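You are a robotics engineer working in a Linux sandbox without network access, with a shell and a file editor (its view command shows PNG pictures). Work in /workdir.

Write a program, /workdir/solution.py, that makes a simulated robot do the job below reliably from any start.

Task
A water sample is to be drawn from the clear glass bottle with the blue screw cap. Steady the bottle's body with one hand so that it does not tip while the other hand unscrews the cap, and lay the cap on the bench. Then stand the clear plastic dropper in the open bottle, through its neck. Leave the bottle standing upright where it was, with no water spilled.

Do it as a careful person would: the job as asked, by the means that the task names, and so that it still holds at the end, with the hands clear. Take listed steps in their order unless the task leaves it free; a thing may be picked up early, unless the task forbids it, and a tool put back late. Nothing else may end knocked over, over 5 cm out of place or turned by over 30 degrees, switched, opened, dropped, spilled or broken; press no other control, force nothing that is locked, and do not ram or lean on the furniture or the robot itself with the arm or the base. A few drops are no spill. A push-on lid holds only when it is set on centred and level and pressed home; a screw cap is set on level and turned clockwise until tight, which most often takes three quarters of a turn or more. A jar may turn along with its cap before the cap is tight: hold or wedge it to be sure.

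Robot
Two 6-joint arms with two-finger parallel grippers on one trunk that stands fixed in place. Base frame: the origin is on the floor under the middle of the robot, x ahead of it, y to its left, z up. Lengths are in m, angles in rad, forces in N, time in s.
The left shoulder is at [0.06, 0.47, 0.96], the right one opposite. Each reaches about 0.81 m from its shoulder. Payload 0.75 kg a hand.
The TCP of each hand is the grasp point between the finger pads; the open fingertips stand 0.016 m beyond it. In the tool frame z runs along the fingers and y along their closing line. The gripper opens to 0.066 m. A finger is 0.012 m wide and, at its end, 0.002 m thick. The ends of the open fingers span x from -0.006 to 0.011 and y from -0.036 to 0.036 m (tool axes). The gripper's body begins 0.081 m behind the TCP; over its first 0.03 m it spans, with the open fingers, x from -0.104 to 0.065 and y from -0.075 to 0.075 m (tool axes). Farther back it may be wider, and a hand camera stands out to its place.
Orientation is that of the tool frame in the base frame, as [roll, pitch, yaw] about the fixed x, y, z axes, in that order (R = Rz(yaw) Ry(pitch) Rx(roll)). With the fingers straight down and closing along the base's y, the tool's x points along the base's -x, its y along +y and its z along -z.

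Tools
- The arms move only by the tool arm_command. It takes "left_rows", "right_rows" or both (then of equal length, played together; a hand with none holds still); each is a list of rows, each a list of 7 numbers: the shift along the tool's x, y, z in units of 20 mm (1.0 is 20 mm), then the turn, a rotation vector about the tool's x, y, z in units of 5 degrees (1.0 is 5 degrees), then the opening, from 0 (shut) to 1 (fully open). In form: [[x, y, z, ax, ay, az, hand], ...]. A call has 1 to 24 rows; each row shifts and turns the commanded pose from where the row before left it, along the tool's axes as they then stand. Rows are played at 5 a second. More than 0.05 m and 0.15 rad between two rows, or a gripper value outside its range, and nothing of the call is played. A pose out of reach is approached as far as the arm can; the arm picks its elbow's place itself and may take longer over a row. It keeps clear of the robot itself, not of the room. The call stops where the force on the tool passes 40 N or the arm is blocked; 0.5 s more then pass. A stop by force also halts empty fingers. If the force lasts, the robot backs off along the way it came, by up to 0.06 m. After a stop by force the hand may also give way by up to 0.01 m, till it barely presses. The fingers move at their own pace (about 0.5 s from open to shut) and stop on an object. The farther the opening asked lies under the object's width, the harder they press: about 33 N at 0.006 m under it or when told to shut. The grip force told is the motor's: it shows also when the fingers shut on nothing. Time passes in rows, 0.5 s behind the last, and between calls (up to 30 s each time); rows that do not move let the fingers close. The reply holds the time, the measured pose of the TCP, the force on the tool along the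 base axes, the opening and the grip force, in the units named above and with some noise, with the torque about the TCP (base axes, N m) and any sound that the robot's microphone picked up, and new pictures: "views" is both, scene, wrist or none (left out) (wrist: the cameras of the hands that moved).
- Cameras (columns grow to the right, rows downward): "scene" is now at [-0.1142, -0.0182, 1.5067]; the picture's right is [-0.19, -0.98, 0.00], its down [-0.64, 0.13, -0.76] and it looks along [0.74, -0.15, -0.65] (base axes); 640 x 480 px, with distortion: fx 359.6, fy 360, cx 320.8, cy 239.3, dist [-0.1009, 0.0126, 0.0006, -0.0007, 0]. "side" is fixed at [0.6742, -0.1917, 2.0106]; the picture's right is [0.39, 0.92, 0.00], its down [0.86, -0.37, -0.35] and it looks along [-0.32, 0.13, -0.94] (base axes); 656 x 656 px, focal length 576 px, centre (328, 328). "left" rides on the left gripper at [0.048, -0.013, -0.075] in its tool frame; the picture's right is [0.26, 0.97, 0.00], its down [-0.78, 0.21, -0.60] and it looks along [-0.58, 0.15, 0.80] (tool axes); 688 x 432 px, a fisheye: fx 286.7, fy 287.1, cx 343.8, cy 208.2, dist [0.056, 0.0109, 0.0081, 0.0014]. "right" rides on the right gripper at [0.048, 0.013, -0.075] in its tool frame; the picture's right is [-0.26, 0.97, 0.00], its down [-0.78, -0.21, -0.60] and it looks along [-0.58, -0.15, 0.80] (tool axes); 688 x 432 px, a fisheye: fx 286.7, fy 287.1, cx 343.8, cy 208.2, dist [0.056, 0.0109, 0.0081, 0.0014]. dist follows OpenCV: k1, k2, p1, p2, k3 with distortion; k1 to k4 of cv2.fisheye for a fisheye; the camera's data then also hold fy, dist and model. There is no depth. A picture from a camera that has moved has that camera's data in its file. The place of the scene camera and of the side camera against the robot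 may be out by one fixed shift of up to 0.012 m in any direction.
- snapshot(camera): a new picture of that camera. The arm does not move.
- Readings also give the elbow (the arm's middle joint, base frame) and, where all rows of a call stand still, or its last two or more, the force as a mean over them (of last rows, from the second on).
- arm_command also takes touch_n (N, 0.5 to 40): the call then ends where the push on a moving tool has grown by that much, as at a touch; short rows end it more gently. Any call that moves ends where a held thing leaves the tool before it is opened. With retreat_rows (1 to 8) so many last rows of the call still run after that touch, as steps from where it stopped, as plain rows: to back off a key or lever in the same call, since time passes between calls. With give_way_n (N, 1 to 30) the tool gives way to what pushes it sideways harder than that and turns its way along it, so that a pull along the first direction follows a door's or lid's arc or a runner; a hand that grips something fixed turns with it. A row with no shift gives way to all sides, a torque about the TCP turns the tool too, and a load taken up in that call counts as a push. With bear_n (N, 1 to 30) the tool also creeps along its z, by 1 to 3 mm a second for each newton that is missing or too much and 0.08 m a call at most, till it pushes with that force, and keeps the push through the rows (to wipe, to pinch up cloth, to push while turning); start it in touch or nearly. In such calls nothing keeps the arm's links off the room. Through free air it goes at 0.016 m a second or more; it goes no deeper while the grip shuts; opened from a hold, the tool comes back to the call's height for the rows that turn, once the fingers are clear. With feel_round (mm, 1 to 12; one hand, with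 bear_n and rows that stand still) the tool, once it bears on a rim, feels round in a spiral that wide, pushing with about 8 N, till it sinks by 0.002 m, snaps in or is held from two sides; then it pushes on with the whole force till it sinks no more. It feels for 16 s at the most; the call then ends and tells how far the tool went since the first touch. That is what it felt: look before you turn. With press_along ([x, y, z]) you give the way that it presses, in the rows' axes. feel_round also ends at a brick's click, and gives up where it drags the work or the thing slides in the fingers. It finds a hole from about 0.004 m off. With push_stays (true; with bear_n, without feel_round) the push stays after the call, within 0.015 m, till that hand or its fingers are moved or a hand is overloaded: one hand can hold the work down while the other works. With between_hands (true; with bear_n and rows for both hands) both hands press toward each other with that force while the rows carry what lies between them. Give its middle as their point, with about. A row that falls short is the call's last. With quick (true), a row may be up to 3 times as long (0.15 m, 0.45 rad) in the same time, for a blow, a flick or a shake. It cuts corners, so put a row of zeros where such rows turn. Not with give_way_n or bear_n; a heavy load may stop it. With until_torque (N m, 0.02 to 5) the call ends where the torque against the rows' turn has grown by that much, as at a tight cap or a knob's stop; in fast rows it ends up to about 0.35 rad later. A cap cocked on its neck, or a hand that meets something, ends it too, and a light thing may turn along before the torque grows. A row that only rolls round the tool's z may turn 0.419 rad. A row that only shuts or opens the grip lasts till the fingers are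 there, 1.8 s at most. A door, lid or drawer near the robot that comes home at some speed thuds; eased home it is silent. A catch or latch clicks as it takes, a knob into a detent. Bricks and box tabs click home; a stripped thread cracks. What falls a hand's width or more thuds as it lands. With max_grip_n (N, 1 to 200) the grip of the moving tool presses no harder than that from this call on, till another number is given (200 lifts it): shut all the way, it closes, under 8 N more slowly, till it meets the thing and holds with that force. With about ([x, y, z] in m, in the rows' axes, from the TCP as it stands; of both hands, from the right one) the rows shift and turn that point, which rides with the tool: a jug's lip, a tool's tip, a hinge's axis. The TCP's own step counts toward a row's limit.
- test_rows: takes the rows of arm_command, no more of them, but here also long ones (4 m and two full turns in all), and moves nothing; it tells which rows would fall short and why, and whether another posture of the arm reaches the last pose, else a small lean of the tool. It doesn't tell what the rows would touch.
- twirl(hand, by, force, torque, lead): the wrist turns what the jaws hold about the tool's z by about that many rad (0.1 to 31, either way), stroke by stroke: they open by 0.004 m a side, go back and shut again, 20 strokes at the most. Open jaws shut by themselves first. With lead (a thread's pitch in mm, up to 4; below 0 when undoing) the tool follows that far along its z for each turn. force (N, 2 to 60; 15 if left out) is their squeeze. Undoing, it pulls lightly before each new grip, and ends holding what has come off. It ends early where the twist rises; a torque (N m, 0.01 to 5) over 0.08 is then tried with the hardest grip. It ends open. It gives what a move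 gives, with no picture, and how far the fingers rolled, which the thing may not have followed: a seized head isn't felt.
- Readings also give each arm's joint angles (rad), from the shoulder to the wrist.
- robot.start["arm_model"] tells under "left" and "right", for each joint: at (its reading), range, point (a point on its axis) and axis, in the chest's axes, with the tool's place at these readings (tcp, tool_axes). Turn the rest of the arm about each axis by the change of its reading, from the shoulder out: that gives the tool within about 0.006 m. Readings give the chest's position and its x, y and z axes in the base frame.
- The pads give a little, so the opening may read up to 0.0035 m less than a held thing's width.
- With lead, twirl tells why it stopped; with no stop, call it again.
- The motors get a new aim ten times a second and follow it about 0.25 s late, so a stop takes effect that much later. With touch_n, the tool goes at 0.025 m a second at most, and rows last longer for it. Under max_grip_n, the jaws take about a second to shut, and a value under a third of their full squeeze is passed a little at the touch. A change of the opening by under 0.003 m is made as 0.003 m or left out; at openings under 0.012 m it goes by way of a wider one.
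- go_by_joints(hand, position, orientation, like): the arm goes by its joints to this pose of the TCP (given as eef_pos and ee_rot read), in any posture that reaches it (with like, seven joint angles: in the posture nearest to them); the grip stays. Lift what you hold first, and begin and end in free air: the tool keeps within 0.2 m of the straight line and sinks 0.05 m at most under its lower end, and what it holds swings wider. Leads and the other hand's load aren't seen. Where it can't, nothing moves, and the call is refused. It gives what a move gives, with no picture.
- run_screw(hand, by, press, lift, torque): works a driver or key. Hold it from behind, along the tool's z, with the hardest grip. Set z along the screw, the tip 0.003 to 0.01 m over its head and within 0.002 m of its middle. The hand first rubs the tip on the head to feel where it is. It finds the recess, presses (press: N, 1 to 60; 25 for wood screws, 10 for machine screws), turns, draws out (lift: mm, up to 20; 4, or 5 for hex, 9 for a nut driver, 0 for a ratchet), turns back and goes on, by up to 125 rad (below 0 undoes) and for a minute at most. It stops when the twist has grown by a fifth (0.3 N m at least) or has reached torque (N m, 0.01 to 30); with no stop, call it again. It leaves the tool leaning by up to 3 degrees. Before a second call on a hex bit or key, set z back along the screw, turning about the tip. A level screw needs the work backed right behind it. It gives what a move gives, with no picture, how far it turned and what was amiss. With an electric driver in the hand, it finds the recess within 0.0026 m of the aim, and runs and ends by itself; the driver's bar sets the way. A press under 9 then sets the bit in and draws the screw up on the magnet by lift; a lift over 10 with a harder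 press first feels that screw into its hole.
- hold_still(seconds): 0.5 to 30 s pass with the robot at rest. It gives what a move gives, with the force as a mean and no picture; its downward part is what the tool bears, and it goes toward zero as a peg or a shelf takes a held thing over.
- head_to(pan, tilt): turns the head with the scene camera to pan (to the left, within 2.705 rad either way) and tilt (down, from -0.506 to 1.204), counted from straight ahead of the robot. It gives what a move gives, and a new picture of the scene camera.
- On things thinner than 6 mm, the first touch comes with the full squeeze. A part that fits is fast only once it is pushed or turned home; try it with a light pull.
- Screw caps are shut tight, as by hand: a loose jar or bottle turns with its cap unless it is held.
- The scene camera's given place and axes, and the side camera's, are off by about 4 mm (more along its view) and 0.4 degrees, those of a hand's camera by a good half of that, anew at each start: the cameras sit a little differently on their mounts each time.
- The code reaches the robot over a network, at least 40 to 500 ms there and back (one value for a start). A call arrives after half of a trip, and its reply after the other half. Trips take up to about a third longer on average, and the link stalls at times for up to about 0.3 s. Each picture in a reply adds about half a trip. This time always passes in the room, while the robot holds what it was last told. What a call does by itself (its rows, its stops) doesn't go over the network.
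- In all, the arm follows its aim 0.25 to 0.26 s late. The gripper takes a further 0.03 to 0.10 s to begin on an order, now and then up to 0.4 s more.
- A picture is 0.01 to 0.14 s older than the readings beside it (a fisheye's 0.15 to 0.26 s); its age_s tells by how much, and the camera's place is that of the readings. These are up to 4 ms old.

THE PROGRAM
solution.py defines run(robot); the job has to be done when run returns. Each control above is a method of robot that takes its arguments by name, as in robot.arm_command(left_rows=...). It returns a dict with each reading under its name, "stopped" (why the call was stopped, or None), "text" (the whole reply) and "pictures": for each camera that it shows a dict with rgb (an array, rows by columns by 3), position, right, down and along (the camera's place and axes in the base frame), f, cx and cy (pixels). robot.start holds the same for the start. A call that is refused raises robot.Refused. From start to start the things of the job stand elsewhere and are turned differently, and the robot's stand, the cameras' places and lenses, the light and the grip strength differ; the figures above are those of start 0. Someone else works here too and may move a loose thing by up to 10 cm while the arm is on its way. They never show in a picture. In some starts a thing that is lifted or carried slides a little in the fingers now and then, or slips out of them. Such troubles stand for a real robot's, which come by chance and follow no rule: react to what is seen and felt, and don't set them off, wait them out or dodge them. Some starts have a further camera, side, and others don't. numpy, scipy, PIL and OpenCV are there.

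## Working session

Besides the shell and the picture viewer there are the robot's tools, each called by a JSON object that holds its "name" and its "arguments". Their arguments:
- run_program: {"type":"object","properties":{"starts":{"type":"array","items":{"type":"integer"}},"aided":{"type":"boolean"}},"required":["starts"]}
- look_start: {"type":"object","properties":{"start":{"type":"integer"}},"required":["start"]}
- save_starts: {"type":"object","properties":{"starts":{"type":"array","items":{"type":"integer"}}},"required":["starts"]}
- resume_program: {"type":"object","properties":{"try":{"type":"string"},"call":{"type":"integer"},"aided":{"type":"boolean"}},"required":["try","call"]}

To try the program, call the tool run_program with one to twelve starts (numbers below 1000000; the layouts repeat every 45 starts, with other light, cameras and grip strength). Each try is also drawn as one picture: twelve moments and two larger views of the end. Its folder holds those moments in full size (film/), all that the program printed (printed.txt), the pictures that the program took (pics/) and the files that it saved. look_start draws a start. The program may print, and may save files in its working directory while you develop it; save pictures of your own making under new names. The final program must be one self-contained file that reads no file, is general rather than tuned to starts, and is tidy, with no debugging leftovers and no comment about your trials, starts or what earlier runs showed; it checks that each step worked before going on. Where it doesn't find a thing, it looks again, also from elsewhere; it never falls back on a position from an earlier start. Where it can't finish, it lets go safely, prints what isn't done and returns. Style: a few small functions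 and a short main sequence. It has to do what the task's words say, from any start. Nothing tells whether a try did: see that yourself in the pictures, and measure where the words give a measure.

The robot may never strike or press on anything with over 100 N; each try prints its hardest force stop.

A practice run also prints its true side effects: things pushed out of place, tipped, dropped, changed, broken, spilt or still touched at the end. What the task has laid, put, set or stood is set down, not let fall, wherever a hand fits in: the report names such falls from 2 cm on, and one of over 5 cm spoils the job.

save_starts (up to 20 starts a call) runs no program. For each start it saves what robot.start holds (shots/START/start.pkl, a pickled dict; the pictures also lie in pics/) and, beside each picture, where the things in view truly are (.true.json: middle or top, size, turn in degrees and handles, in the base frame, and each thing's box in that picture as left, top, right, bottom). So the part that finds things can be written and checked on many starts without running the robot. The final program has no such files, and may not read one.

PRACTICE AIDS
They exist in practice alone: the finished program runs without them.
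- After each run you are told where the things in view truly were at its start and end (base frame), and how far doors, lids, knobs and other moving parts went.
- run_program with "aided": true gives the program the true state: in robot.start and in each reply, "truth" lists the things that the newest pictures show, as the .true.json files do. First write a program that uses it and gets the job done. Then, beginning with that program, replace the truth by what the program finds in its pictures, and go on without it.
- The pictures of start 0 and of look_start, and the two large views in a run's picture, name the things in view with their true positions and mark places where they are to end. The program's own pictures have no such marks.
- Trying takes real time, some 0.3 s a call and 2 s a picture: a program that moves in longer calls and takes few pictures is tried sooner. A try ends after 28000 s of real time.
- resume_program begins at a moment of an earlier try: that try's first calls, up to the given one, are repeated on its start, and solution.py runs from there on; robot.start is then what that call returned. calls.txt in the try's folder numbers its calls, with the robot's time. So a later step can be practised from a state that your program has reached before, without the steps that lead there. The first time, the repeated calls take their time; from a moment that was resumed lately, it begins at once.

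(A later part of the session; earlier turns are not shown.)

```bash
cd /workdir/dev && ls -la && cat build.sh && cat head.py && cat vision.py
```

```text
total 300
drwxr-xr-x 2 agent agent  4096 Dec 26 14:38 .
drwxr-xr-x 8 agent agent  4096 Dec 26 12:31 ..
-rw-r--r-- 1 agent agent    93 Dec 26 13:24 aid.py
-rw-r--r-- 1 agent agent  2562 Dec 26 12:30 base0.py
-rw-r--r-- 1 agent agent   152 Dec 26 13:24 build.sh
-rw-r--r-- 1 agent agent  1186 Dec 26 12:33 cam.py
-rw-r--r-- 1 agent agent  3495 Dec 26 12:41 capfit.py
-rw-r--r-- 1 agent agent   262 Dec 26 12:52 data.py
-rw-r--r-- 1 agent agent  3107 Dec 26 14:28 dev_tail.py
-rw-r--r-- 1 agent agent  1384 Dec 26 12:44 devrig.py
-rw-r--r-- 1 agent agent  1519 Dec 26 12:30 e1.py
-rw-r--r-- 1 agent agent  1211 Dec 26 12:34 e2.py
-rw-r--r-- 1 agent agent  1498 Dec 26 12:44 e3.py
-rw-r--r-- 1 agent agent  1550 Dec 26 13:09 e4.py
-rw-r--r-- 1 agent agent  2377 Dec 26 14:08 head.py
-rw-r--r-- 1 agent agent 11176 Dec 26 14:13 job.py
-rw-r--r-- 1 agent agent  3114 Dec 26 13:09 job1.py
-rw-r--r-- 1 agent agent  3208 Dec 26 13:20 job2.py
-rw-r--r-- 1 agent agent  9529 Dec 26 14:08 job_v2.py
-rw-r--r-- 1 agent agent  1162 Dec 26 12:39 kin0.py
-rw-r--r-- 1 agent agent   962 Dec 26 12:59 lay.py
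-rw-r--r-- 1 agent agent  2598 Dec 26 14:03 loc.py
-rw-r--r-- 1 agent agent   262 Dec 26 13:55 logs.py
-rw-r--r-- 1 agent agent  2679 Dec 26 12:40 man.py
-rw-r--r-- 1 agent agent   773 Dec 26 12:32 mont.py
-rw-r--r-- 1 agent agent  8040 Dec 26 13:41 motion.py
-rw-r--r-- 1 agent agent  6814 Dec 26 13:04 motion_old.py
-rw-r--r-- 1 agent agent  7003 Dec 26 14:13 plan.py
-rw-r--r-- 1 agent agent  7065 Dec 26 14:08 plan_v2.py
-rw-r--r-- 1 agent agent   788 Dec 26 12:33 t1.py
-rw-r--r-- 1 agent agent  1812 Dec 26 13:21 t10.py
-rw-r--r-- 1 agent agent  1352 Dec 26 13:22 t11.py
-rw-r--r-- 1 agent agent   880 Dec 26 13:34 t12.py
-rw-r--r-- 1 agent agent  3880 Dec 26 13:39 t13.py
-rw-r--r-- 1 agent agent  2917 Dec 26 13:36 t13b.py
-rw-r--r-- 1 agent agent  2308 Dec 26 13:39 t14.py
-rw-r--r-- 1 agent agent   653 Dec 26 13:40 t15.py
-rw-r--r-- 1 agent agent   123 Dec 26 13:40 t16.py
-rw-r--r-- 1 agent agent  1661 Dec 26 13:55 t17.py
-rw-r--r-- 1 agent agent  1392 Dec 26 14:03 t18.py
-rw-r--r-- 1 agent agent   953 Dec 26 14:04 t19.py
-rw-r--r-- 1 agent agent   460 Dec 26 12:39 t2.py
-rw-r--r-- 1 agent agent   637 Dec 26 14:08 t20.py
-rw-r--r-- 1 agent agent   744 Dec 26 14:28 t21.py
-rw-r--r-- 1 agent agent   984 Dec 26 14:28 t22.py
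-rw-r--r-- 1 agent agent  1798 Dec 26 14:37 t23.py
-rw-r--r-- 1 agent agent   763 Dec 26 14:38 t24.py
-rw-r--r-- 1 agent agent   944 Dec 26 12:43 t3.py
-rw-r--r-- 1 agent agent   607 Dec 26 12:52 t4.py
-rw-r--r-- 1 agent agent  1113 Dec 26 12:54 t5.py
-rw-r--r-- 1 agent agent  1348 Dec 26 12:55 t6.py
-rw-r--r-- 1 agent agent   715 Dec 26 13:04 t7.py
-rw-r--r-- 1 agent agent   576 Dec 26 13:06 t8.py
-rw-r--r-- 1 agent agent   721 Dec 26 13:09 t9.py
-rw-r--r-- 1 agent agent  1338 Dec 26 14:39 tip.py
-rw-r--r-- 1 agent agent  5810 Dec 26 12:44 vis0.py
-rw-r--r-- 1 agent agent 11890 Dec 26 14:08 vision.py
-rw-r--r-- 1 agent agent  7071 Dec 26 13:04 vision_old.py
-rw-r--r-- 1 agent agent 10251 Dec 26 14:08 vision_v2.py
-rw-r--r-- 1 agent agent  2309 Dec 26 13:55 x1.py
-rw-r--r-- 1 agent agent  1309 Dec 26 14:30 x2.py
cd /workdir/dev; cat head.py vision.py motion.py plan.py job.py "$@" > ../solution.py; python3 -c "import ast;ast.parse(open('../solution.py').read())"
from itertools import product

import cv2
import numpy as np
from scipy.ndimage import map_coordinates
from scipy.optimize import least_squares
from scipy.spatial.transform import Rotation

UP = np.array([0.0, 0.0, 1.0])
BENCH = 0.910
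BOTTLE_RADIUS, MOUTH_LEVEL = 0.035, BENCH + 0.136
RIM_RADIUS, WATER_RADIUS, WATER_LEVEL = 0.017, 0.0325, BENCH + 0.032
CAP_RADIUS, CAP_HEIGHT, CAP_LEVEL = 0.0235, 0.026, BENCH + 0.129
DROPPER_LEVEL = BENCH + 0.0065
DROPPER_SHAPE = np.array([[-77.5, 0], [-75.5, 3.5], [-72, 5.5], [-66, 6.5], [-40, 6.5], [-31, 3.8], [25, 3.7],
                          [77.5, 1.8]]) * 1e-3
FINGER_EDGES = np.array([[[14.9, 47, -15], [8.7, 33.4, 16], [-1.5, 33.4, 16], [-7.7, 33, -15]],
                         [[-3.5, -33, -15], [-1.5, -33.4, 16], [8.7, -33.4, 16], [14.9, -47, -15]]]) * 1e-3

UPPER_ARM, ELBOW_KINK, FOREARM, HAND = np.hypot(0.05955, 0.3), np.arctan2(0.05955, 0.3), 0.3, 0.2
JOINT_LOW = np.array([-3.0, -1.7, 0.40, -2.97, -1.75, -2.97])
JOINT_HIGH = np.array([3.0, 1.15, 2.7, 2.97, 2.12, 2.97])
STICTION = np.array([2.5, 19.0, 7.0, 1.5, 3.5, 3.0]) * 1e-3
MOST_SAG = np.array([15, 60, 40, 15, 25, 15]) * 1e-3
PARKED = np.array([0, -0.337, 1.585, 0, 1.9, 0])
STROKE = 2.2
FULL_OPENING = 0.066


class Failure(Exception):
    pass


def rot(axis, angle):
    c, s = np.cos(angle), np.sin(angle)
    return np.array({"x": [[1, 0, 0], [0, c, -s], [0, s, c]],
                     "y": [[c, 0, s], [0, 1, 0], [-s, 0, c]],
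                     "z": [[c, -s, 0], [s, c, 0], [0, 0, 1]]}[axis], float)


def rotvec(matrix):
    return Rotation.from_matrix(matrix).as_rotvec()


def matrix(vector):
    return Rotation.from_rotvec(vector).as_matrix()


def level(azimuth):
    return np.stack([np.cos(azimuth), np.sin(azimuth), 0 * azimuth], -1)


def aim(azimuth, pitch, roll=0.0):
    return rot("z", azimuth) @ rot("y", pitch + np.pi / 2) @ rot("z", roll)


def at_height(point, z):
    return np.array([point[0], point[1], z])


def apart(a, b):
    return np.linalg.norm((np.asarray(a) - b)[..., :2], axis=-1)


def grid(centre, reach, step):
    reach = np.broadcast_to(reach, 2)
    xs, ys = (c + np.arange(-round(r / step), round(r / step) + 1) * step for c, r in zip(centre, reach))
    return np.stack(np.meshgrid(xs, ys, [centre[2]], indexing="ij"), -1)[:, :, 0]


def blur(image, sigma):
    return cv2.GaussianBlur(image, (0, 0), sigma)


class View:
    def __init__(self, picture):
        self.rgb = picture["rgb"].astype(np.float32)
        self.origin = np.array(picture["position"], float)
        self.axes = Rotation.from_matrix([picture[k] for k in ("right", "down", "along")]).as_matrix()
        self.focal = np.array([picture["f"], picture.get("fy", picture["f"])])
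        self.centre = np.array([picture["cx"], picture["cy"]])
        self.dist = np.array(picture.get("dist", np.zeros(5)), float)
        self.fisheye = picture.get("model") == "fisheye"
        self.grey = self.rgb.mean(2)
        white = np.median(self.rgb[self.grey >= np.percentile(self.grey, 65)], axis=0)
        self.colour = (self.rgb + 6) / (white + 6)
        smooth = blur(self.colour, 1.2)
        black = (smooth.max(2) < 0.42) & (np.ptp(smooth, axis=2) < 0.09)
        self.black = cv2.morphologyEx(black.astype(np.uint8), cv2.MORPH_OPEN, np.ones((7, 7)))

    def project(self, points):
        x, y, z = np.moveaxis((points - self.origin) @ self.axes.T, -1, 0)
        k = self.dist
        if self.fisheye:
            r = np.hypot(x, y) + 1e-12
            t = np.arctan2(r, z)
            gain = t * np.polyval([*k[3::-1], 1], t * t) / r
            flat = x * gain, y * gain
        else:
            x, y = x / np.maximum(z, 1e-3), y / np.maximum(z, 1e-3)
            r2 = x * x + y * y
            gain = np.polyval([k[4], k[1], k[0], 1], np.minimum(r2, 2))
            flat = (x * gain + 2 * k[2] * x * y + k[3] * (r2 + 2 * x * x),
                    y * gain + 2 * k[3] * x * y + k[2] * (r2 + 2 * y * y))
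        return np.stack(flat, -1) * self.focal + self.centre

    def rays(self, pixels):
        flat = (pixels - self.centre) / self.focal
        r = t = np.linalg.norm(flat, axis=-1, keepdims=True) + 1e-12
        for _ in range(12):
            t = (t + r / np.polyval([*self.dist[3::-1], 1], t * t)) / 2
        return np.concatenate([flat / r * np.sin(t), np.cos(t)], -1) @ self.axes

    def sample(self, image, points, outside=0.0):
        uv = self.project(points).astype(np.float32)
        return cv2.remap(image, uv[..., 0], uv[..., 1], cv2.INTER_LINEAR, borderValue=outside)

    def blueness(self):
        c = blur(self.colour, 0.7)
        return (c[..., 2] - c[..., 0]) / (c[..., 2] + c[..., 0])

    def tint(self):
        c = np.log(self.colour)
        return np.maximum(c[..., 2] - c[..., 0] - 0.3 * np.maximum(c.mean(2), -0.4), -0.5)

    def dark_lines(self):
        return 0.3 * cv2.morphologyEx(np.log(blur(self.grey, 0.6) + 10), cv2.MORPH_BLACKHAT, np.ones((9, 9)))

    def slopes(self, image, sigma):
        """Which way the image rises, wherever it clearly does, away from the robot's black parts."""
        slopes = np.stack(np.gradient(blur(image, sigma))[::-1], -1)
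        free = 1 - cv2.dilate(self.black, np.ones((7, 7)))
        return (slopes * (free / (np.linalg.norm(slopes, axis=2) + 0.01 / sigma))[..., None]).astype(np.float32)

    def behind_bottle(self, points, bottle):
        ray = points - self.origin
        nearest = ray[..., :2] @ (bottle - self.origin)[:2] / (ray[..., :2] ** 2).sum(-1)
        share = np.clip(nearest, np.clip((CAP_LEVEL - self.origin[2]) / ray[..., 2], 0, 1), 1)
        return apart(self.origin + ray * share[..., None], bottle) < BOTTLE_RADIUS + 0.01

    def straight_edges(self):
        log = blur(np.log(self.grey + 10), 1.0)
        gx, gy = cv2.Scharr(log, -1, 1, 0), cv2.Scharr(log, -1, 0, 1)
        xx, xy, yy = blur(gx * gx, 4), blur(gx * gy, 4), blur(gy * gy, 4)
        coherence = np.hypot(xx - yy, 2 * xy) / (xx + yy + 1e-9)
        free = cv2.erode(1 - self.black, np.ones((23, 23)), borderValue=0) > 0
        use = free & (coherence > 0.6) & (gx * gx + gy * gy > xx + yy)
        pixels, across = np.argwhere(use)[:, ::-1], np.arctan2(2 * xy, xx - yy)[use] / 2
        rays = self.rays(pixels)
        normals = np.cross(rays, self.rays(pixels + level(across + np.pi / 2)[:, :2]))
        return rays, normals / np.linalg.norm(normals, axis=1, keepdims=True), coherence[use] ** 2

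    def misalignment(self, turn):
        """The rotation that makes the straight edges in the picture run along the room's axes."""
        rays, normals, trust = self.straight_edges()
        each = np.arange(len(rays))
        for spread in np.radians(np.r_[np.geomspace(5, 0.8, 20), [0.8] * 5]):
            n, lever = normals @ turn.T, np.sqrt(1.00001 - (rays @ turn.T) ** 2)
            axis = np.abs(n / lever).argmin(1)
            miss, J = (n / lever)[each, axis], np.cross(n, np.eye(3)[axis]) / lever[each, axis, None]
            weighted = J.T * trust / (1 + (miss / spread) ** 2) ** 2
            turn = matrix(-np.linalg.solve(weighted @ J + 0.1 * np.eye(3), weighted @ miss)) @ turn
        return turn


class Bench:
    STEP = 0.004

    def __init__(self, view, bottle):
        self.points = grid([0.48, 0, BENCH], [0.32, 0.6], self.STEP)
        colour = view.sample(blur(view.colour, 0.8), self.points)
        tile = (colour.min(2) > 0.45) & (np.ptp(colour, axis=2) < 0.16)
        tile = cv2.morphologyEx(tile.astype(np.uint8), cv2.MORPH_OPEN, np.ones((5, 5)))
        labels = cv2.connectedComponents(tile, connectivity=4)[1]
        around = (apart(self.points, bottle) < 0.15) & (labels > 0)
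        tile = (labels == np.bincount(labels[around], minlength=2).argmax()).astype(np.uint8)
        top = cv2.fillConvexPoly(np.zeros_like(tile), cv2.convexHull(cv2.findNonZero(tile)), 1)
        tile |= top & view.behind_bottle(self.points, bottle)
        things = cv2.erode(top, np.ones((7, 7))) & (1 - tile)
        self.room = self.distance(tile)
        self.bare = (self.distance(1 - top) < 0.05) & (self.distance(1 - things) > 0.012)

    def distance(self, mask):
        return cv2.distanceTransform(mask, cv2.DIST_L2, 5) * self.STEP

    def value(self, field, points):
        index = (points[..., :2] - self.points[0, 0, :2]) / self.STEP
        return map_coordinates(field, np.moveaxis(np.atleast_2d(index), -1, 0), order=1, mode="nearest")


def cap_outline(view, centre):
    """Offsets from the cap's middle to evenly spaced points of its silhouette."""
    ring = level(np.linspace(0, 2 * np.pi, 48, endpoint=False)) * CAP_RADIUS
    rims = np.vstack([ring * 0.985 + UP * CAP_HEIGHT / 2, ring - UP * CAP_HEIGHT / 2])
    uv = view.project(centre + rims)
    hull = cv2.convexHull(uv.astype(np.float32), returnPoints=False)[:, 0]
    hull = np.r_[hull, hull[0]]
    run = np.r_[0, np.cumsum(np.linalg.norm(np.diff(uv[hull], axis=0), axis=1))]
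    even = np.linspace(0, run[-1], 48, endpoint=False)
    return np.stack([np.interp(even, run, rims[hull, i]) for i in range(3)], 1)


def circle(radius, z):
    return level(np.linspace(0, 2 * np.pi, 40, endpoint=False)) * radius + (z - CAP_LEVEL) * UP


def cap_marks(view, centre):
    """Weighted outlines, each with an image that falls off across it."""
    return [(1.0, View.blueness, cap_outline(view, centre))]


def water_marks(view, centre):
    slope = (view.origin[2] - WATER_LEVEL) / apart(view.origin, centre)
    return [(0.5, View.tint, circle(WATER_RADIUS, WATER_LEVEL)[::-1])] if 0.2 < slope < 2 else []


def capped_marks(view, centre):
    return cap_marks(view, centre) + water_marks(view, centre)


def open_marks(view, centre):
    rims = circle(RIM_RADIUS + 0.002, MOUTH_LEVEL)[::-1], circle(RIM_RADIUS - 0.002, MOUTH_LEVEL)
    return [(0.5, View.dark_lines, rim) for rim in rims] + water_marks(view, centre)


def outward(view, points, along):
    normals = (view.project(points + 0.01 * along) - view.project(points))[:, ::-1] * [1, -1]
    return normals / np.linalg.norm(normals, axis=1, keepdims=True)


def locate(view, marks, guess, reach):
    """The place near the guess where the marks fit best, and how well."""
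    scale, centre = view.focal[0] / np.linalg.norm(guess - view.origin), guess
    for reach, step, rise in ((reach, 0.004, 2), (0.006, 0.0015, 3), (0.0015, 0.0005, 3)):
        points = grid(centre, reach, step).reshape(-1, 1, 3) + np.arange(-rise, rise + 1)[:, None] * step * UP
        points, score, total = points.reshape(-1, 3), 0, 0
        for weight, image, outline in marks(view, centre):
            slopes = view.slopes(image(view), max(0.8, 0.5 * step * scale))
            normals = outward(view, centre + outline, np.roll(outline, -1, 0) - np.roll(outline, 1, 0))
            fits = [(view.sample(slopes, part[:, None] + outline) * normals).sum(2).mean(1)
                    for part in np.array_split(points, len(points) // 20000 + 1)]
            score, total = score - weight * np.concatenate(fits), total + weight
        best = (score / total - 0.05 * ((points[:, 2] - guess[2]) / 0.012) ** 2).argmax()
        centre = points[best]
    return centre, score[best] / total


def fit_edges(view, image, offsets, along, centre, span, contrast):
    """Shifts an outline onto the nearest falling edges of the image; also gives the share that lies on them."""
    uv, normals = view.project(centre + offsets), outward(view, centre + offsets, along)
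    probes = uv[:, None] + np.arange(-span, span, 0.25)[:, None] * normals[:, None]
    profile = map_coordinates(image, probes.T[::-1], order=1, mode="nearest").T
    drop = profile[:, :-8] - profile[:, 8:]
    edge, clear = probes[np.arange(len(uv)), drop.argmax(1) + 4], drop.max(1) > contrast
    if clear.mean() < 0.25:
        return centre, 0.0
    fit = least_squares(lambda c: ((view.project(c + offsets) - edge) * normals).sum(1)[clear], centre,
                        loss="cauchy", f_scale=max(0.4, 0.075 * span), x_scale=0.001)
    return fit.x, (np.abs(fit.fun) < 1.2).sum() / len(uv)


def fit_fingers(view, tcp, R, side):
    """Where the TCP seems to be, going by the outline of the open fingers."""
    corners = FINGER_EDGES * [1, side, 1] @ R.T
    offsets = np.linspace(corners[:, :-1], corners[:, 1:], 14)[1:-1]
    along = np.broadcast_to(-side * np.diff(corners, axis=1), offsets.shape)
    dark = -blur(np.log(view.grey + 10), 0.6)
    for span in (24, 14, 8, 4, 4):
        tcp, share = fit_edges(view, dark, offsets.reshape(-1, 3), along.reshape(-1, 3), tcp, span, 0.2)
    return tcp, share


def dropper_edge():
    s = np.linspace(DROPPER_SHAPE[0, 0], DROPPER_SHAPE[-1, 0], 156)
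    edge = np.stack([s, np.interp(s, *DROPPER_SHAPE.T)], 1)
    along = np.gradient(edge, axis=0)
    return edge, np.stack([along[:, 1], -along[:, 0]], 1) / 0.155


def spot_dropper(view, centre, reach, allowed, heading=None, step=0.002):
    points = grid(centre, np.add(reach, 0.08), step)
    tint = blur(view.sample(view.tint(), points), max(0.0013 / step, 0.9))
    slope = np.stack(np.gradient(tint, step * 1e3), -1)
    hidden = view.sample(cv2.dilate(view.black, np.ones((5, 5))), points, 1)
    seen = (cv2.dilate(hidden, np.ones((5, 5))) == 0) & allowed(points)
    slope = (slope / (np.linalg.norm(slope, axis=2, keepdims=True) + 0.004) * seen[..., None]).astype(np.float32)
    edge, inward = dropper_edge()
    half = int(0.08 / step)
    found = []
    for angle in np.radians(np.arange(0, 360, 3)) if heading is None else heading + np.radians(np.arange(-12, 13)):
        sides = []
        for mirror in ([1, 1], [1, -1]):
            turn = rot("z", angle)[:2, :2]
            kernel = np.zeros((2 * half + 1, 2 * half + 1, 2), np.float32)
            i, j = np.round(edge * mirror @ turn.T / step + half).astype(int).T
            np.add.at(kernel, (i, j), inward * mirror @ turn.T)
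            sides.append(cv2.matchTemplate(slope, kernel, cv2.TM_CCORR))
        score = np.minimum(*sides)
        i, j = np.unravel_index(score.argmax(), score.shape)
        found.append((score[i, j], points[i + half, j + half], angle))
    score, *dropper = max(found, key=lambda candidate: candidate[0])
    print("   dropper score %.2f" % score)
    return dropper if score > (0.38 if heading is None else 0.2) else None
```

```bash
cd /workdir/dev && cat motion.py && cat plan.py
```

```text
class Rig:
    def __init__(self, robot):
        self.robot, self.state = robot, dict(robot.start)

    def call(self, tool, **arguments):
        reply = getattr(self.robot, tool)(**arguments)
        self.state.update(reply)
        return reply

    def snapshot(self, camera):
        return View(self.call("snapshot", camera=camera)["pictures"][camera])


class Arm:
    def __init__(self, rig, name):
        self.rig, self.name = rig, name
        self.side = 1 if name == "left" else -1
        self.signs = np.array([-self.side, 1, 1, -self.side, 1, -self.side])
        self.shoulder = np.array(rig.state["chest position"]) + rig.state["arm_model"][name]["point"][1]
        self.twist, self.shift = np.eye(3), np.zeros(3)
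        self.bias, self.slack = np.zeros(6), np.zeros(6)
        self.command, self.opening = self.read_pose(), 1.0
        self.mount, self.mount_trust = np.zeros(3), 0.7
        self.check_mount(View(rig.state["pictures"][name]))

    def reading(self, key):
        return self.rig.state[f"{self.name}_{key}"]

    def read_pose(self):
        return np.array(self.reading("eef_pos")), Rotation.from_euler("xyz", self.reading("ee_rot")).as_matrix()

    def as_read(self, p, R):
        read = self.twist.T @ R
        return p - self.shift + HAND * (read - R)[:, 2], read

    def pose(self):
        p, read = self.read_pose()
        R = self.twist @ read
        return p + self.shift + HAND * (R - read)[:, 2], R

    def joints(self):
        return self.refine(np.delete(self.reading("joint angles"), 2) * self.signs, *self.read_pose())

    def bearing(self, point):
        return np.arctan2(*(point - self.shoulder)[1::-1])

    def check_mount(self, view):
        """Finds how far the camera sits off its given place on the hand."""
        p, R = self.read_pose()
        seen, trust = fit_fingers(view, p, R, self.side)
        if self.opening == 1 and trust >= self.mount_trust:
            self.mount, self.mount_trust = (p - seen) @ R, trust

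    def look(self):
        view = self.rig.snapshot(self.name)
        self.check_mount(view)
        twist = view.misalignment(self.twist)
        if np.linalg.norm(rotvec(twist)) < 0.16:
            self.twist = twist
        p, R = self.pose()
        view.origin = p + R @ self.mount + self.twist @ (view.origin - self.read_pose()[0])
        view.axes = view.axes @ self.twist.T
        return view

    def forward(self, q):
        R = rot("z", q[0]) @ rot("y", q[1])
        p = self.shoulder + R @ [0.05955, 0, 0.3]
        R = R @ rot("y", q[2] - np.pi / 2)
        p = p + R[:, 0] * FOREARM
        R = R @ rot("x", q[3]) @ rot("y", q[4]) @ rot("x", q[5])
        return p + R[:, 0] * HAND, R @ rot("y", np.pi / 2)

    def refine(self, q, p, R):
        """Joints next to q for a pose next to its own; damped, so it stays calm with a straight wrist."""
        def miss(q):
            p1, R1 = self.forward(q)
            return np.r_[p - p1, 0.2 * rotvec(R @ R1.T)]
        for _ in range(2):
            e = miss(q)
            J = np.stack([(e - miss(q + 1e-5 * d)) / 1e-5 for d in np.eye(6)], 1)
            q = q + np.linalg.solve(J.T @ J + 1e-4 * np.eye(6), J.T @ e)
        return q

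    def inverse(self, p, R):
        """The joints for a pose; NaN where it is out of reach."""
        p, R = self.as_read(p, R)
        w = p - HAND * R[:, 2] - self.shoulder
        d = np.linalg.norm(w)
        if not 0.1 < d < UPPER_ARM + FOREARM:
            return np.full(6, np.nan)
        lift = np.arccos((UPPER_ARM ** 2 + d * d - FOREARM ** 2) / (2 * UPPER_ARM * d))
        bend = np.arccos((UPPER_ARM ** 2 + FOREARM ** 2 - d * d) / (2 * UPPER_ARM * FOREARM))
        q = [np.arctan2(w[1], w[0]), np.arccos(w[2] / d) - lift - ELBOW_KINK, np.pi - bend + ELBOW_KINK]
        M = (rot("z", q[0]) @ rot("y", q[1] + q[2] - np.pi / 2)).T @ R @ rot("y", -np.pi / 2)
        return np.array([*q, np.arctan2(M[1, 0], -M[2, 0]), np.arccos(M[0, 0].clip(-1, 1)), np.arctan2(*M[0, 1:])])

    def line(self, p, R, step):
        q = self.joints()
        (p0, R0), (p, R) = self.forward(q), self.as_read(p, R)
        turn = rotvec(R0.T @ R)
        n = int(max(np.linalg.norm(p - p0) / step, np.linalg.norm(turn) / (6 * step))) + 1
        path = []
        for s in np.arange(1, n + 1) / n:
            q = np.clip(self.refine(q, p0 + s * (p - p0), R0 @ matrix(s * turn)), JOINT_LOW - 0.05, JOINT_HIGH + 0.05)
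            path.append(q)
        return path

    def rows_to(self, q):
        (p0, R0), (p, R) = self.command, self.forward(q)
        turn = rotvec(R0.T @ R)
        n = int(max(np.linalg.norm(p - p0) / 0.045, np.linalg.norm(turn) / 0.14)) + 1
        self.command = p, R
        return [[*map(float, (R0 @ matrix(turn * i / n)).T @ (p - p0) / n / 0.02),
                 *map(float, np.degrees(turn) / n / 5), self.opening] for i in range(n)]

    def rest(self, count):
        return [[0.0] * 6 + [self.opening]] * count

    def play(self, rows, **options):
        for i in range(0, len(rows), 24):
            if self.rig.call("arm_command", **{self.name + "_rows": rows[i:i + 24]}, **options)["stopped"]:
                self.command, self.slack = self.read_pose(), np.clip(-self.bias / STICTION, -1, 1)
                return False
        return True

    def settle(self, start, learn):
        """Splits the gap between command and joints into their steady sag and their friction."""
        now = self.joints()
        offset = self.refine(now, *self.command) - now
        if learn:
            slid = (np.abs(now - start) > 0.004) & (np.abs(self.slack) > 0.99)
            held = np.clip(self.bias, offset - STICTION, offset + STICTION)
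            self.bias = np.clip(np.where(slid, offset - STICTION * self.slack, held), -MOST_SAG, MOST_SAG)
        self.slack = np.clip((offset - self.bias) / STICTION, -1, 1)

    def follow(self, path, learn=True):
        start = last = self.joints()
        rows = []
        for q in path:
            moving = np.abs(q - last) > 6e-4
            slack = np.where(moving, np.sign(q - last), self.slack)
            if not rows and np.max(np.abs(slack - self.slack) * STICTION) > 0.008:
                rows += self.rows_to(last + self.bias + STICTION * slack)
            self.slack, last = slack, np.where(moving, q, last)
            rows += self.rows_to(q + self.bias + STICTION * slack)
        done = self.play(rows + self.rest(1))
        if done:
            self.settle(start, learn)
        return done

    def move(self, p, R, step=0.015, tries=1, learn=True):
        for _ in range(tries):
            if not any(self.follow(self.line(p, R, step), learn) for _ in range(2)):
                raise Failure(f"the {self.name} arm is blocked")
            reached, turned = self.pose()
            if np.linalg.norm(reached - p) < 0.0018 and np.linalg.norm(rotvec(turned @ R.T)) < 0.015:
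                break

    def travel(self, goal):
        """Goes from one posture to another in an arc over the things on the bench."""
        start = self.joints()
        size = np.abs(goal - start).max()
        share = np.linspace(0, 1, int(size / 0.08) + 4)[1:, None]
        arc = min(0.3, 0.15 * size) * np.sin(np.pi * share) * [0, -1, 0, 0, 0, 0]
        if not self.follow(start + share * (goal - start) + arc):
            raise Failure(f"the {self.name} arm is blocked")

    def reach(self, p, R):
        goal = self.inverse(p, R)
        if np.isnan(goal).any():
            raise Failure(f"the {self.name} arm does not reach that far")
        self.travel(goal.clip(JOINT_LOW, JOINT_HIGH))

    def park(self):
        self.travel(PARKED)

    def roll(self, angle):
        count = int(abs(angle) / 0.25) + 1
        self.command = self.command[0], self.command[1] @ rot("z", angle)
        return self.play([[0.0] * 5 + [float(np.degrees(angle) / count / 5), self.opening]] * count)

    def grip(self, width):
        self.opening = float(np.clip(width / FULL_OPENING, 0, 1))
        self.play(self.rest(3))
        return self.reading("width")


HOLD_LEVEL, NECK_LEVEL, HOLD_PITCH, HOLD_DEPTH = BENCH + 0.093, BENCH + 0.116, 0.1, 0.005
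BULB_GRIP, FINGER_REACH, GRIP_DEPTH = -0.064, 0.016, 0.0095
HAND_BOXES = np.array([[[-0.012, -0.036, -0.03], [0.014, 0.036, 0.016]],
                       [[-0.022, -0.07, -0.081], [0.025, 0.07, -0.03]],
                       [[-0.104, -0.03, -0.15], [0.065, 0.03, -0.075]],
                       [[-0.04, -0.075, -0.2], [0.04, 0.075, -0.081]]])


def cheapest(options):
    return min(options, key=lambda option: option[0])


def off_segment(points, a, b):
    share = ((points - a) * (b - a))[..., :2].sum(-1) / (apart(a, b) ** 2 + 1e-9)
    return apart(points, a + np.clip(share, 0, 1)[..., None] * (b - a))


def dropper_points(dropper):
    return dropper[0] + np.linspace(-0.0775, 0.0775, 9)[:, None] * level(dropper[1])


def clearance(p, R, bottle):
    heights = np.linspace(0.02, 0.125, 8)
    local = (at_height(bottle, BENCH) + heights[:, None] * UP - p) @ R
    outside = np.maximum(HAND_BOXES[:, :1] - local, local - HAND_BOXES[:, 1:]).clip(0)
    return (np.linalg.norm(outside, axis=2) - np.interp(heights, [0.085, 0.115], [BOTTLE_RADIUS, 0.02])).min()


def strain(arm, poses):
    """How near a way through these poses comes to the joints' limits or to a straight wrist."""
    path = np.array([arm.inverse(*pose) for pose in poses])
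    margin = np.minimum(path - JOINT_LOW, JOINT_HIGH - path)
    if not (margin.min() > 0 and np.all(np.abs(np.diff(path, axis=0)) < 0.9)):
        return np.inf
    cramped = ([0.2, 0.2, 0.5, 0.2, 0.2, 0.2] - margin).max()
    return 3 * max(cramped, 0.3 - path[:, 4].min(), 0) + 0.1 * abs(path[0, 3])


def hold_pose(arm, bottle, back=HOLD_DEPTH, z=HOLD_LEVEL, pitch=HOLD_PITCH):
    azimuth = np.arctan2(*(arm.twist @ aim(arm.bearing(bottle), HOLD_PITCH))[1::-1, 2])
    return at_height(bottle - back * level(azimuth), z), aim(azimuth, pitch)


def survey_pose(arm, point):
    azimuth, pitch = arm.bearing(point), np.interp(apart(point, arm.shoulder), [0.45, 0.75], [np.pi / 2, 0.9])
    return at_height(point - (0.05 + 0.18 / np.tan(pitch)) * level(azimuth), BENCH + 0.19), aim(azimuth, pitch)


def pick_poses(arm, dropper, along, lean, side, turn):
    centre, heading = dropper
    R = matrix(side * level(heading)) @ aim(heading + turn, np.pi / 2 - lean)
    grip = centre + along * level(heading) - GRIP_DEPTH * R[:, 2]
    return [(grip + 0.17 * UP - 0.07 * level(arm.bearing(grip)), R), (grip - 0.06 * R[:, 2], R), (grip, R)]


def insert_poses(arm, bottle, lean, swing):
    R = aim(arm.bearing(bottle) + swing, lean, np.pi)
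    return [(at_height(bottle, MOUTH_LEVEL + z) - GRIP_DEPTH * R[:, 2], R) for z in (0.18, 0.16, 0.09, 0.018)]


def plan_spot(arms, bench, bottle, dropper):
    options = [(np.inf, None, None, None, None)]
    spots = np.vstack([bottle, grid([0.42, 0, CAP_LEVEL], [0.1, 0.26], 0.01).reshape(-1, 3)])
    for (twister, holder), spot in product((arms, arms[::-1]), spots):
        carrier = holder if apart(bottle, holder.shoulder) < 0.76 else twister
        stretch = max(apart(spot, twister.shoulder) - 0.478, apart(spot, holder.shoulder) - 0.76,
                      apart(bottle, carrier.shoulder) - 0.76)
        if stretch < 0.025 and apart(spot, twister.shoulder) > 0.43:
            room = bench.value(bench.room, np.linspace(bottle, spot, 20))
            crowding = 3 * (np.linspace(min(room[0], 0.06), 0.06, 20) - room).max().clip(0)
            crowding += (0.065 - off_segment(dropper_points(dropper), bottle, spot).min()).clip(0)
            effort = apart(bottle, spot) + apart(spot, holder.shoulder) / 2 + 0.25 * (carrier is twister)
            options.append((effort + 20 * (crowding + max(stretch, 0)), spot, carrier, holder, twister))
    return cheapest(options)[1:]


def plan_cap_place(arm, bench, bottle, home, dropper):
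    """A free place off the dropper, off the bottle's way home and off the hand's way to the bottle."""
    places = grid([0.42, 0, BENCH], [0.16, 0.4], 0.01).reshape(-1, 3)
    to_hand = arm.shoulder if apart(bottle, home) > 0.03 else bottle
    lack = np.max([apart(places, arm.shoulder) - 0.52, 0.05 - bench.value(bench.room, places),
                   0.14 - apart(places, bottle), 0.1 - off_segment(places, bottle, home),
                   0.09 - off_segment(places, bottle, to_hand), 0.09 - off_segment(places, home, to_hand),
                   0.1 - apart(places[:, None], dropper_points(dropper)).min(1)], axis=0)
    return places[(20 * lack.clip(0) + apart(places, bottle)).argmin()]


def plan_insert(arm, bottle, lean):
    return min((strain(arm, insert_poses(arm, bottle, lean, swing)) + 0.2 * abs(swing), swing)
               for swing in (-0.9, -0.6, -0.35, 0.35, 0.6, 0.9))


def pick_strain(arm, dropper, bottle, grip):
    poses = pick_poses(arm, dropper, *grip)
    cost = strain(arm, poses)
    if np.isfinite(cost):
        way = np.vstack([np.linspace(poses[0][0], poses[1][0], 4), poses[2][0]])
        cost += 100 * max(0.022 - min(clearance(p, poses[0][1], bottle) for p in way), 0)
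    return cost + 2 * abs(grip[2])


def plan_pick(arms, dropper, bottle):
    options = []
    for arm, lean in product(arms, (0.0, 0.17, 0.35, 0.52, 0.7)):
        ahead = plan_insert(arm, bottle, lean)[0] + 0.5 * abs(lean - 0.25)
        grips = [(BULB_GRIP, lean, side, 0) for side in (0, -0.15, 0.15)]
        options += [(ahead + pick_strain(arm, dropper, bottle, grip), arm, grip) for grip in grips]
    return cheapest(options)


def plan_fetch(arms, dropper, bottle):
    grips = product((-0.055, -0.02, 0.015), (0.0, 0.25, 0.5, 0.7), (0, -0.15, 0.15, -0.3, 0.3), (0, np.pi))
    return cheapest([(pick_strain(arm, dropper, bottle, grip) + 3 * abs(grip[0] + 0.055) + 0.2 * grip[1], arm, grip)
                     for grip in grips for arm in arms])


def plan_lay(arms, arm, grip, bench, dropper, bottle, cap):
    """The nearest place to lay the dropper from which it can be taken for the bottle."""
    centre, heading = dropper
    moves = product(grid(centre, 0.24, 0.03).reshape(-1, 3), np.arange(-2, 2.1, 0.4))
    options = [(np.inf, None)]
    for place, turn in sorted(moves, key=lambda move: apart(move[0], centre) + 0.08 * abs(move[1])):
        way = [(centre + s * (place - centre), heading + s * turn) for s in np.linspace(0, 1, 6)]
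        points = np.array([dropper_points(step) for step in way])
        if bench.value(bench.room, points[-1]).min() < 0.025 or apart(points[-1], cap).min() < 0.065 \
                or apart(points[1:], bottle).min() < 0.06:
            continue
        poses = [pick_poses(arm, step, *grip)[2] for step in way]
        cost = strain(arm, poses) - strain(arm, poses[:1]) + pick_strain(arm, way[-1], bottle, grip) - 2 * abs(grip[2])
        if cost < 0.8 and min(clearance(*pose, bottle) for pose in poses[1:]) > 0.015:
            options.append((max(cost, plan_pick(arms, way[-1], bottle)[0]), way[-1]))
            if options[-1][0] < 0.4:
                break
    return cheapest(options)[1]
```

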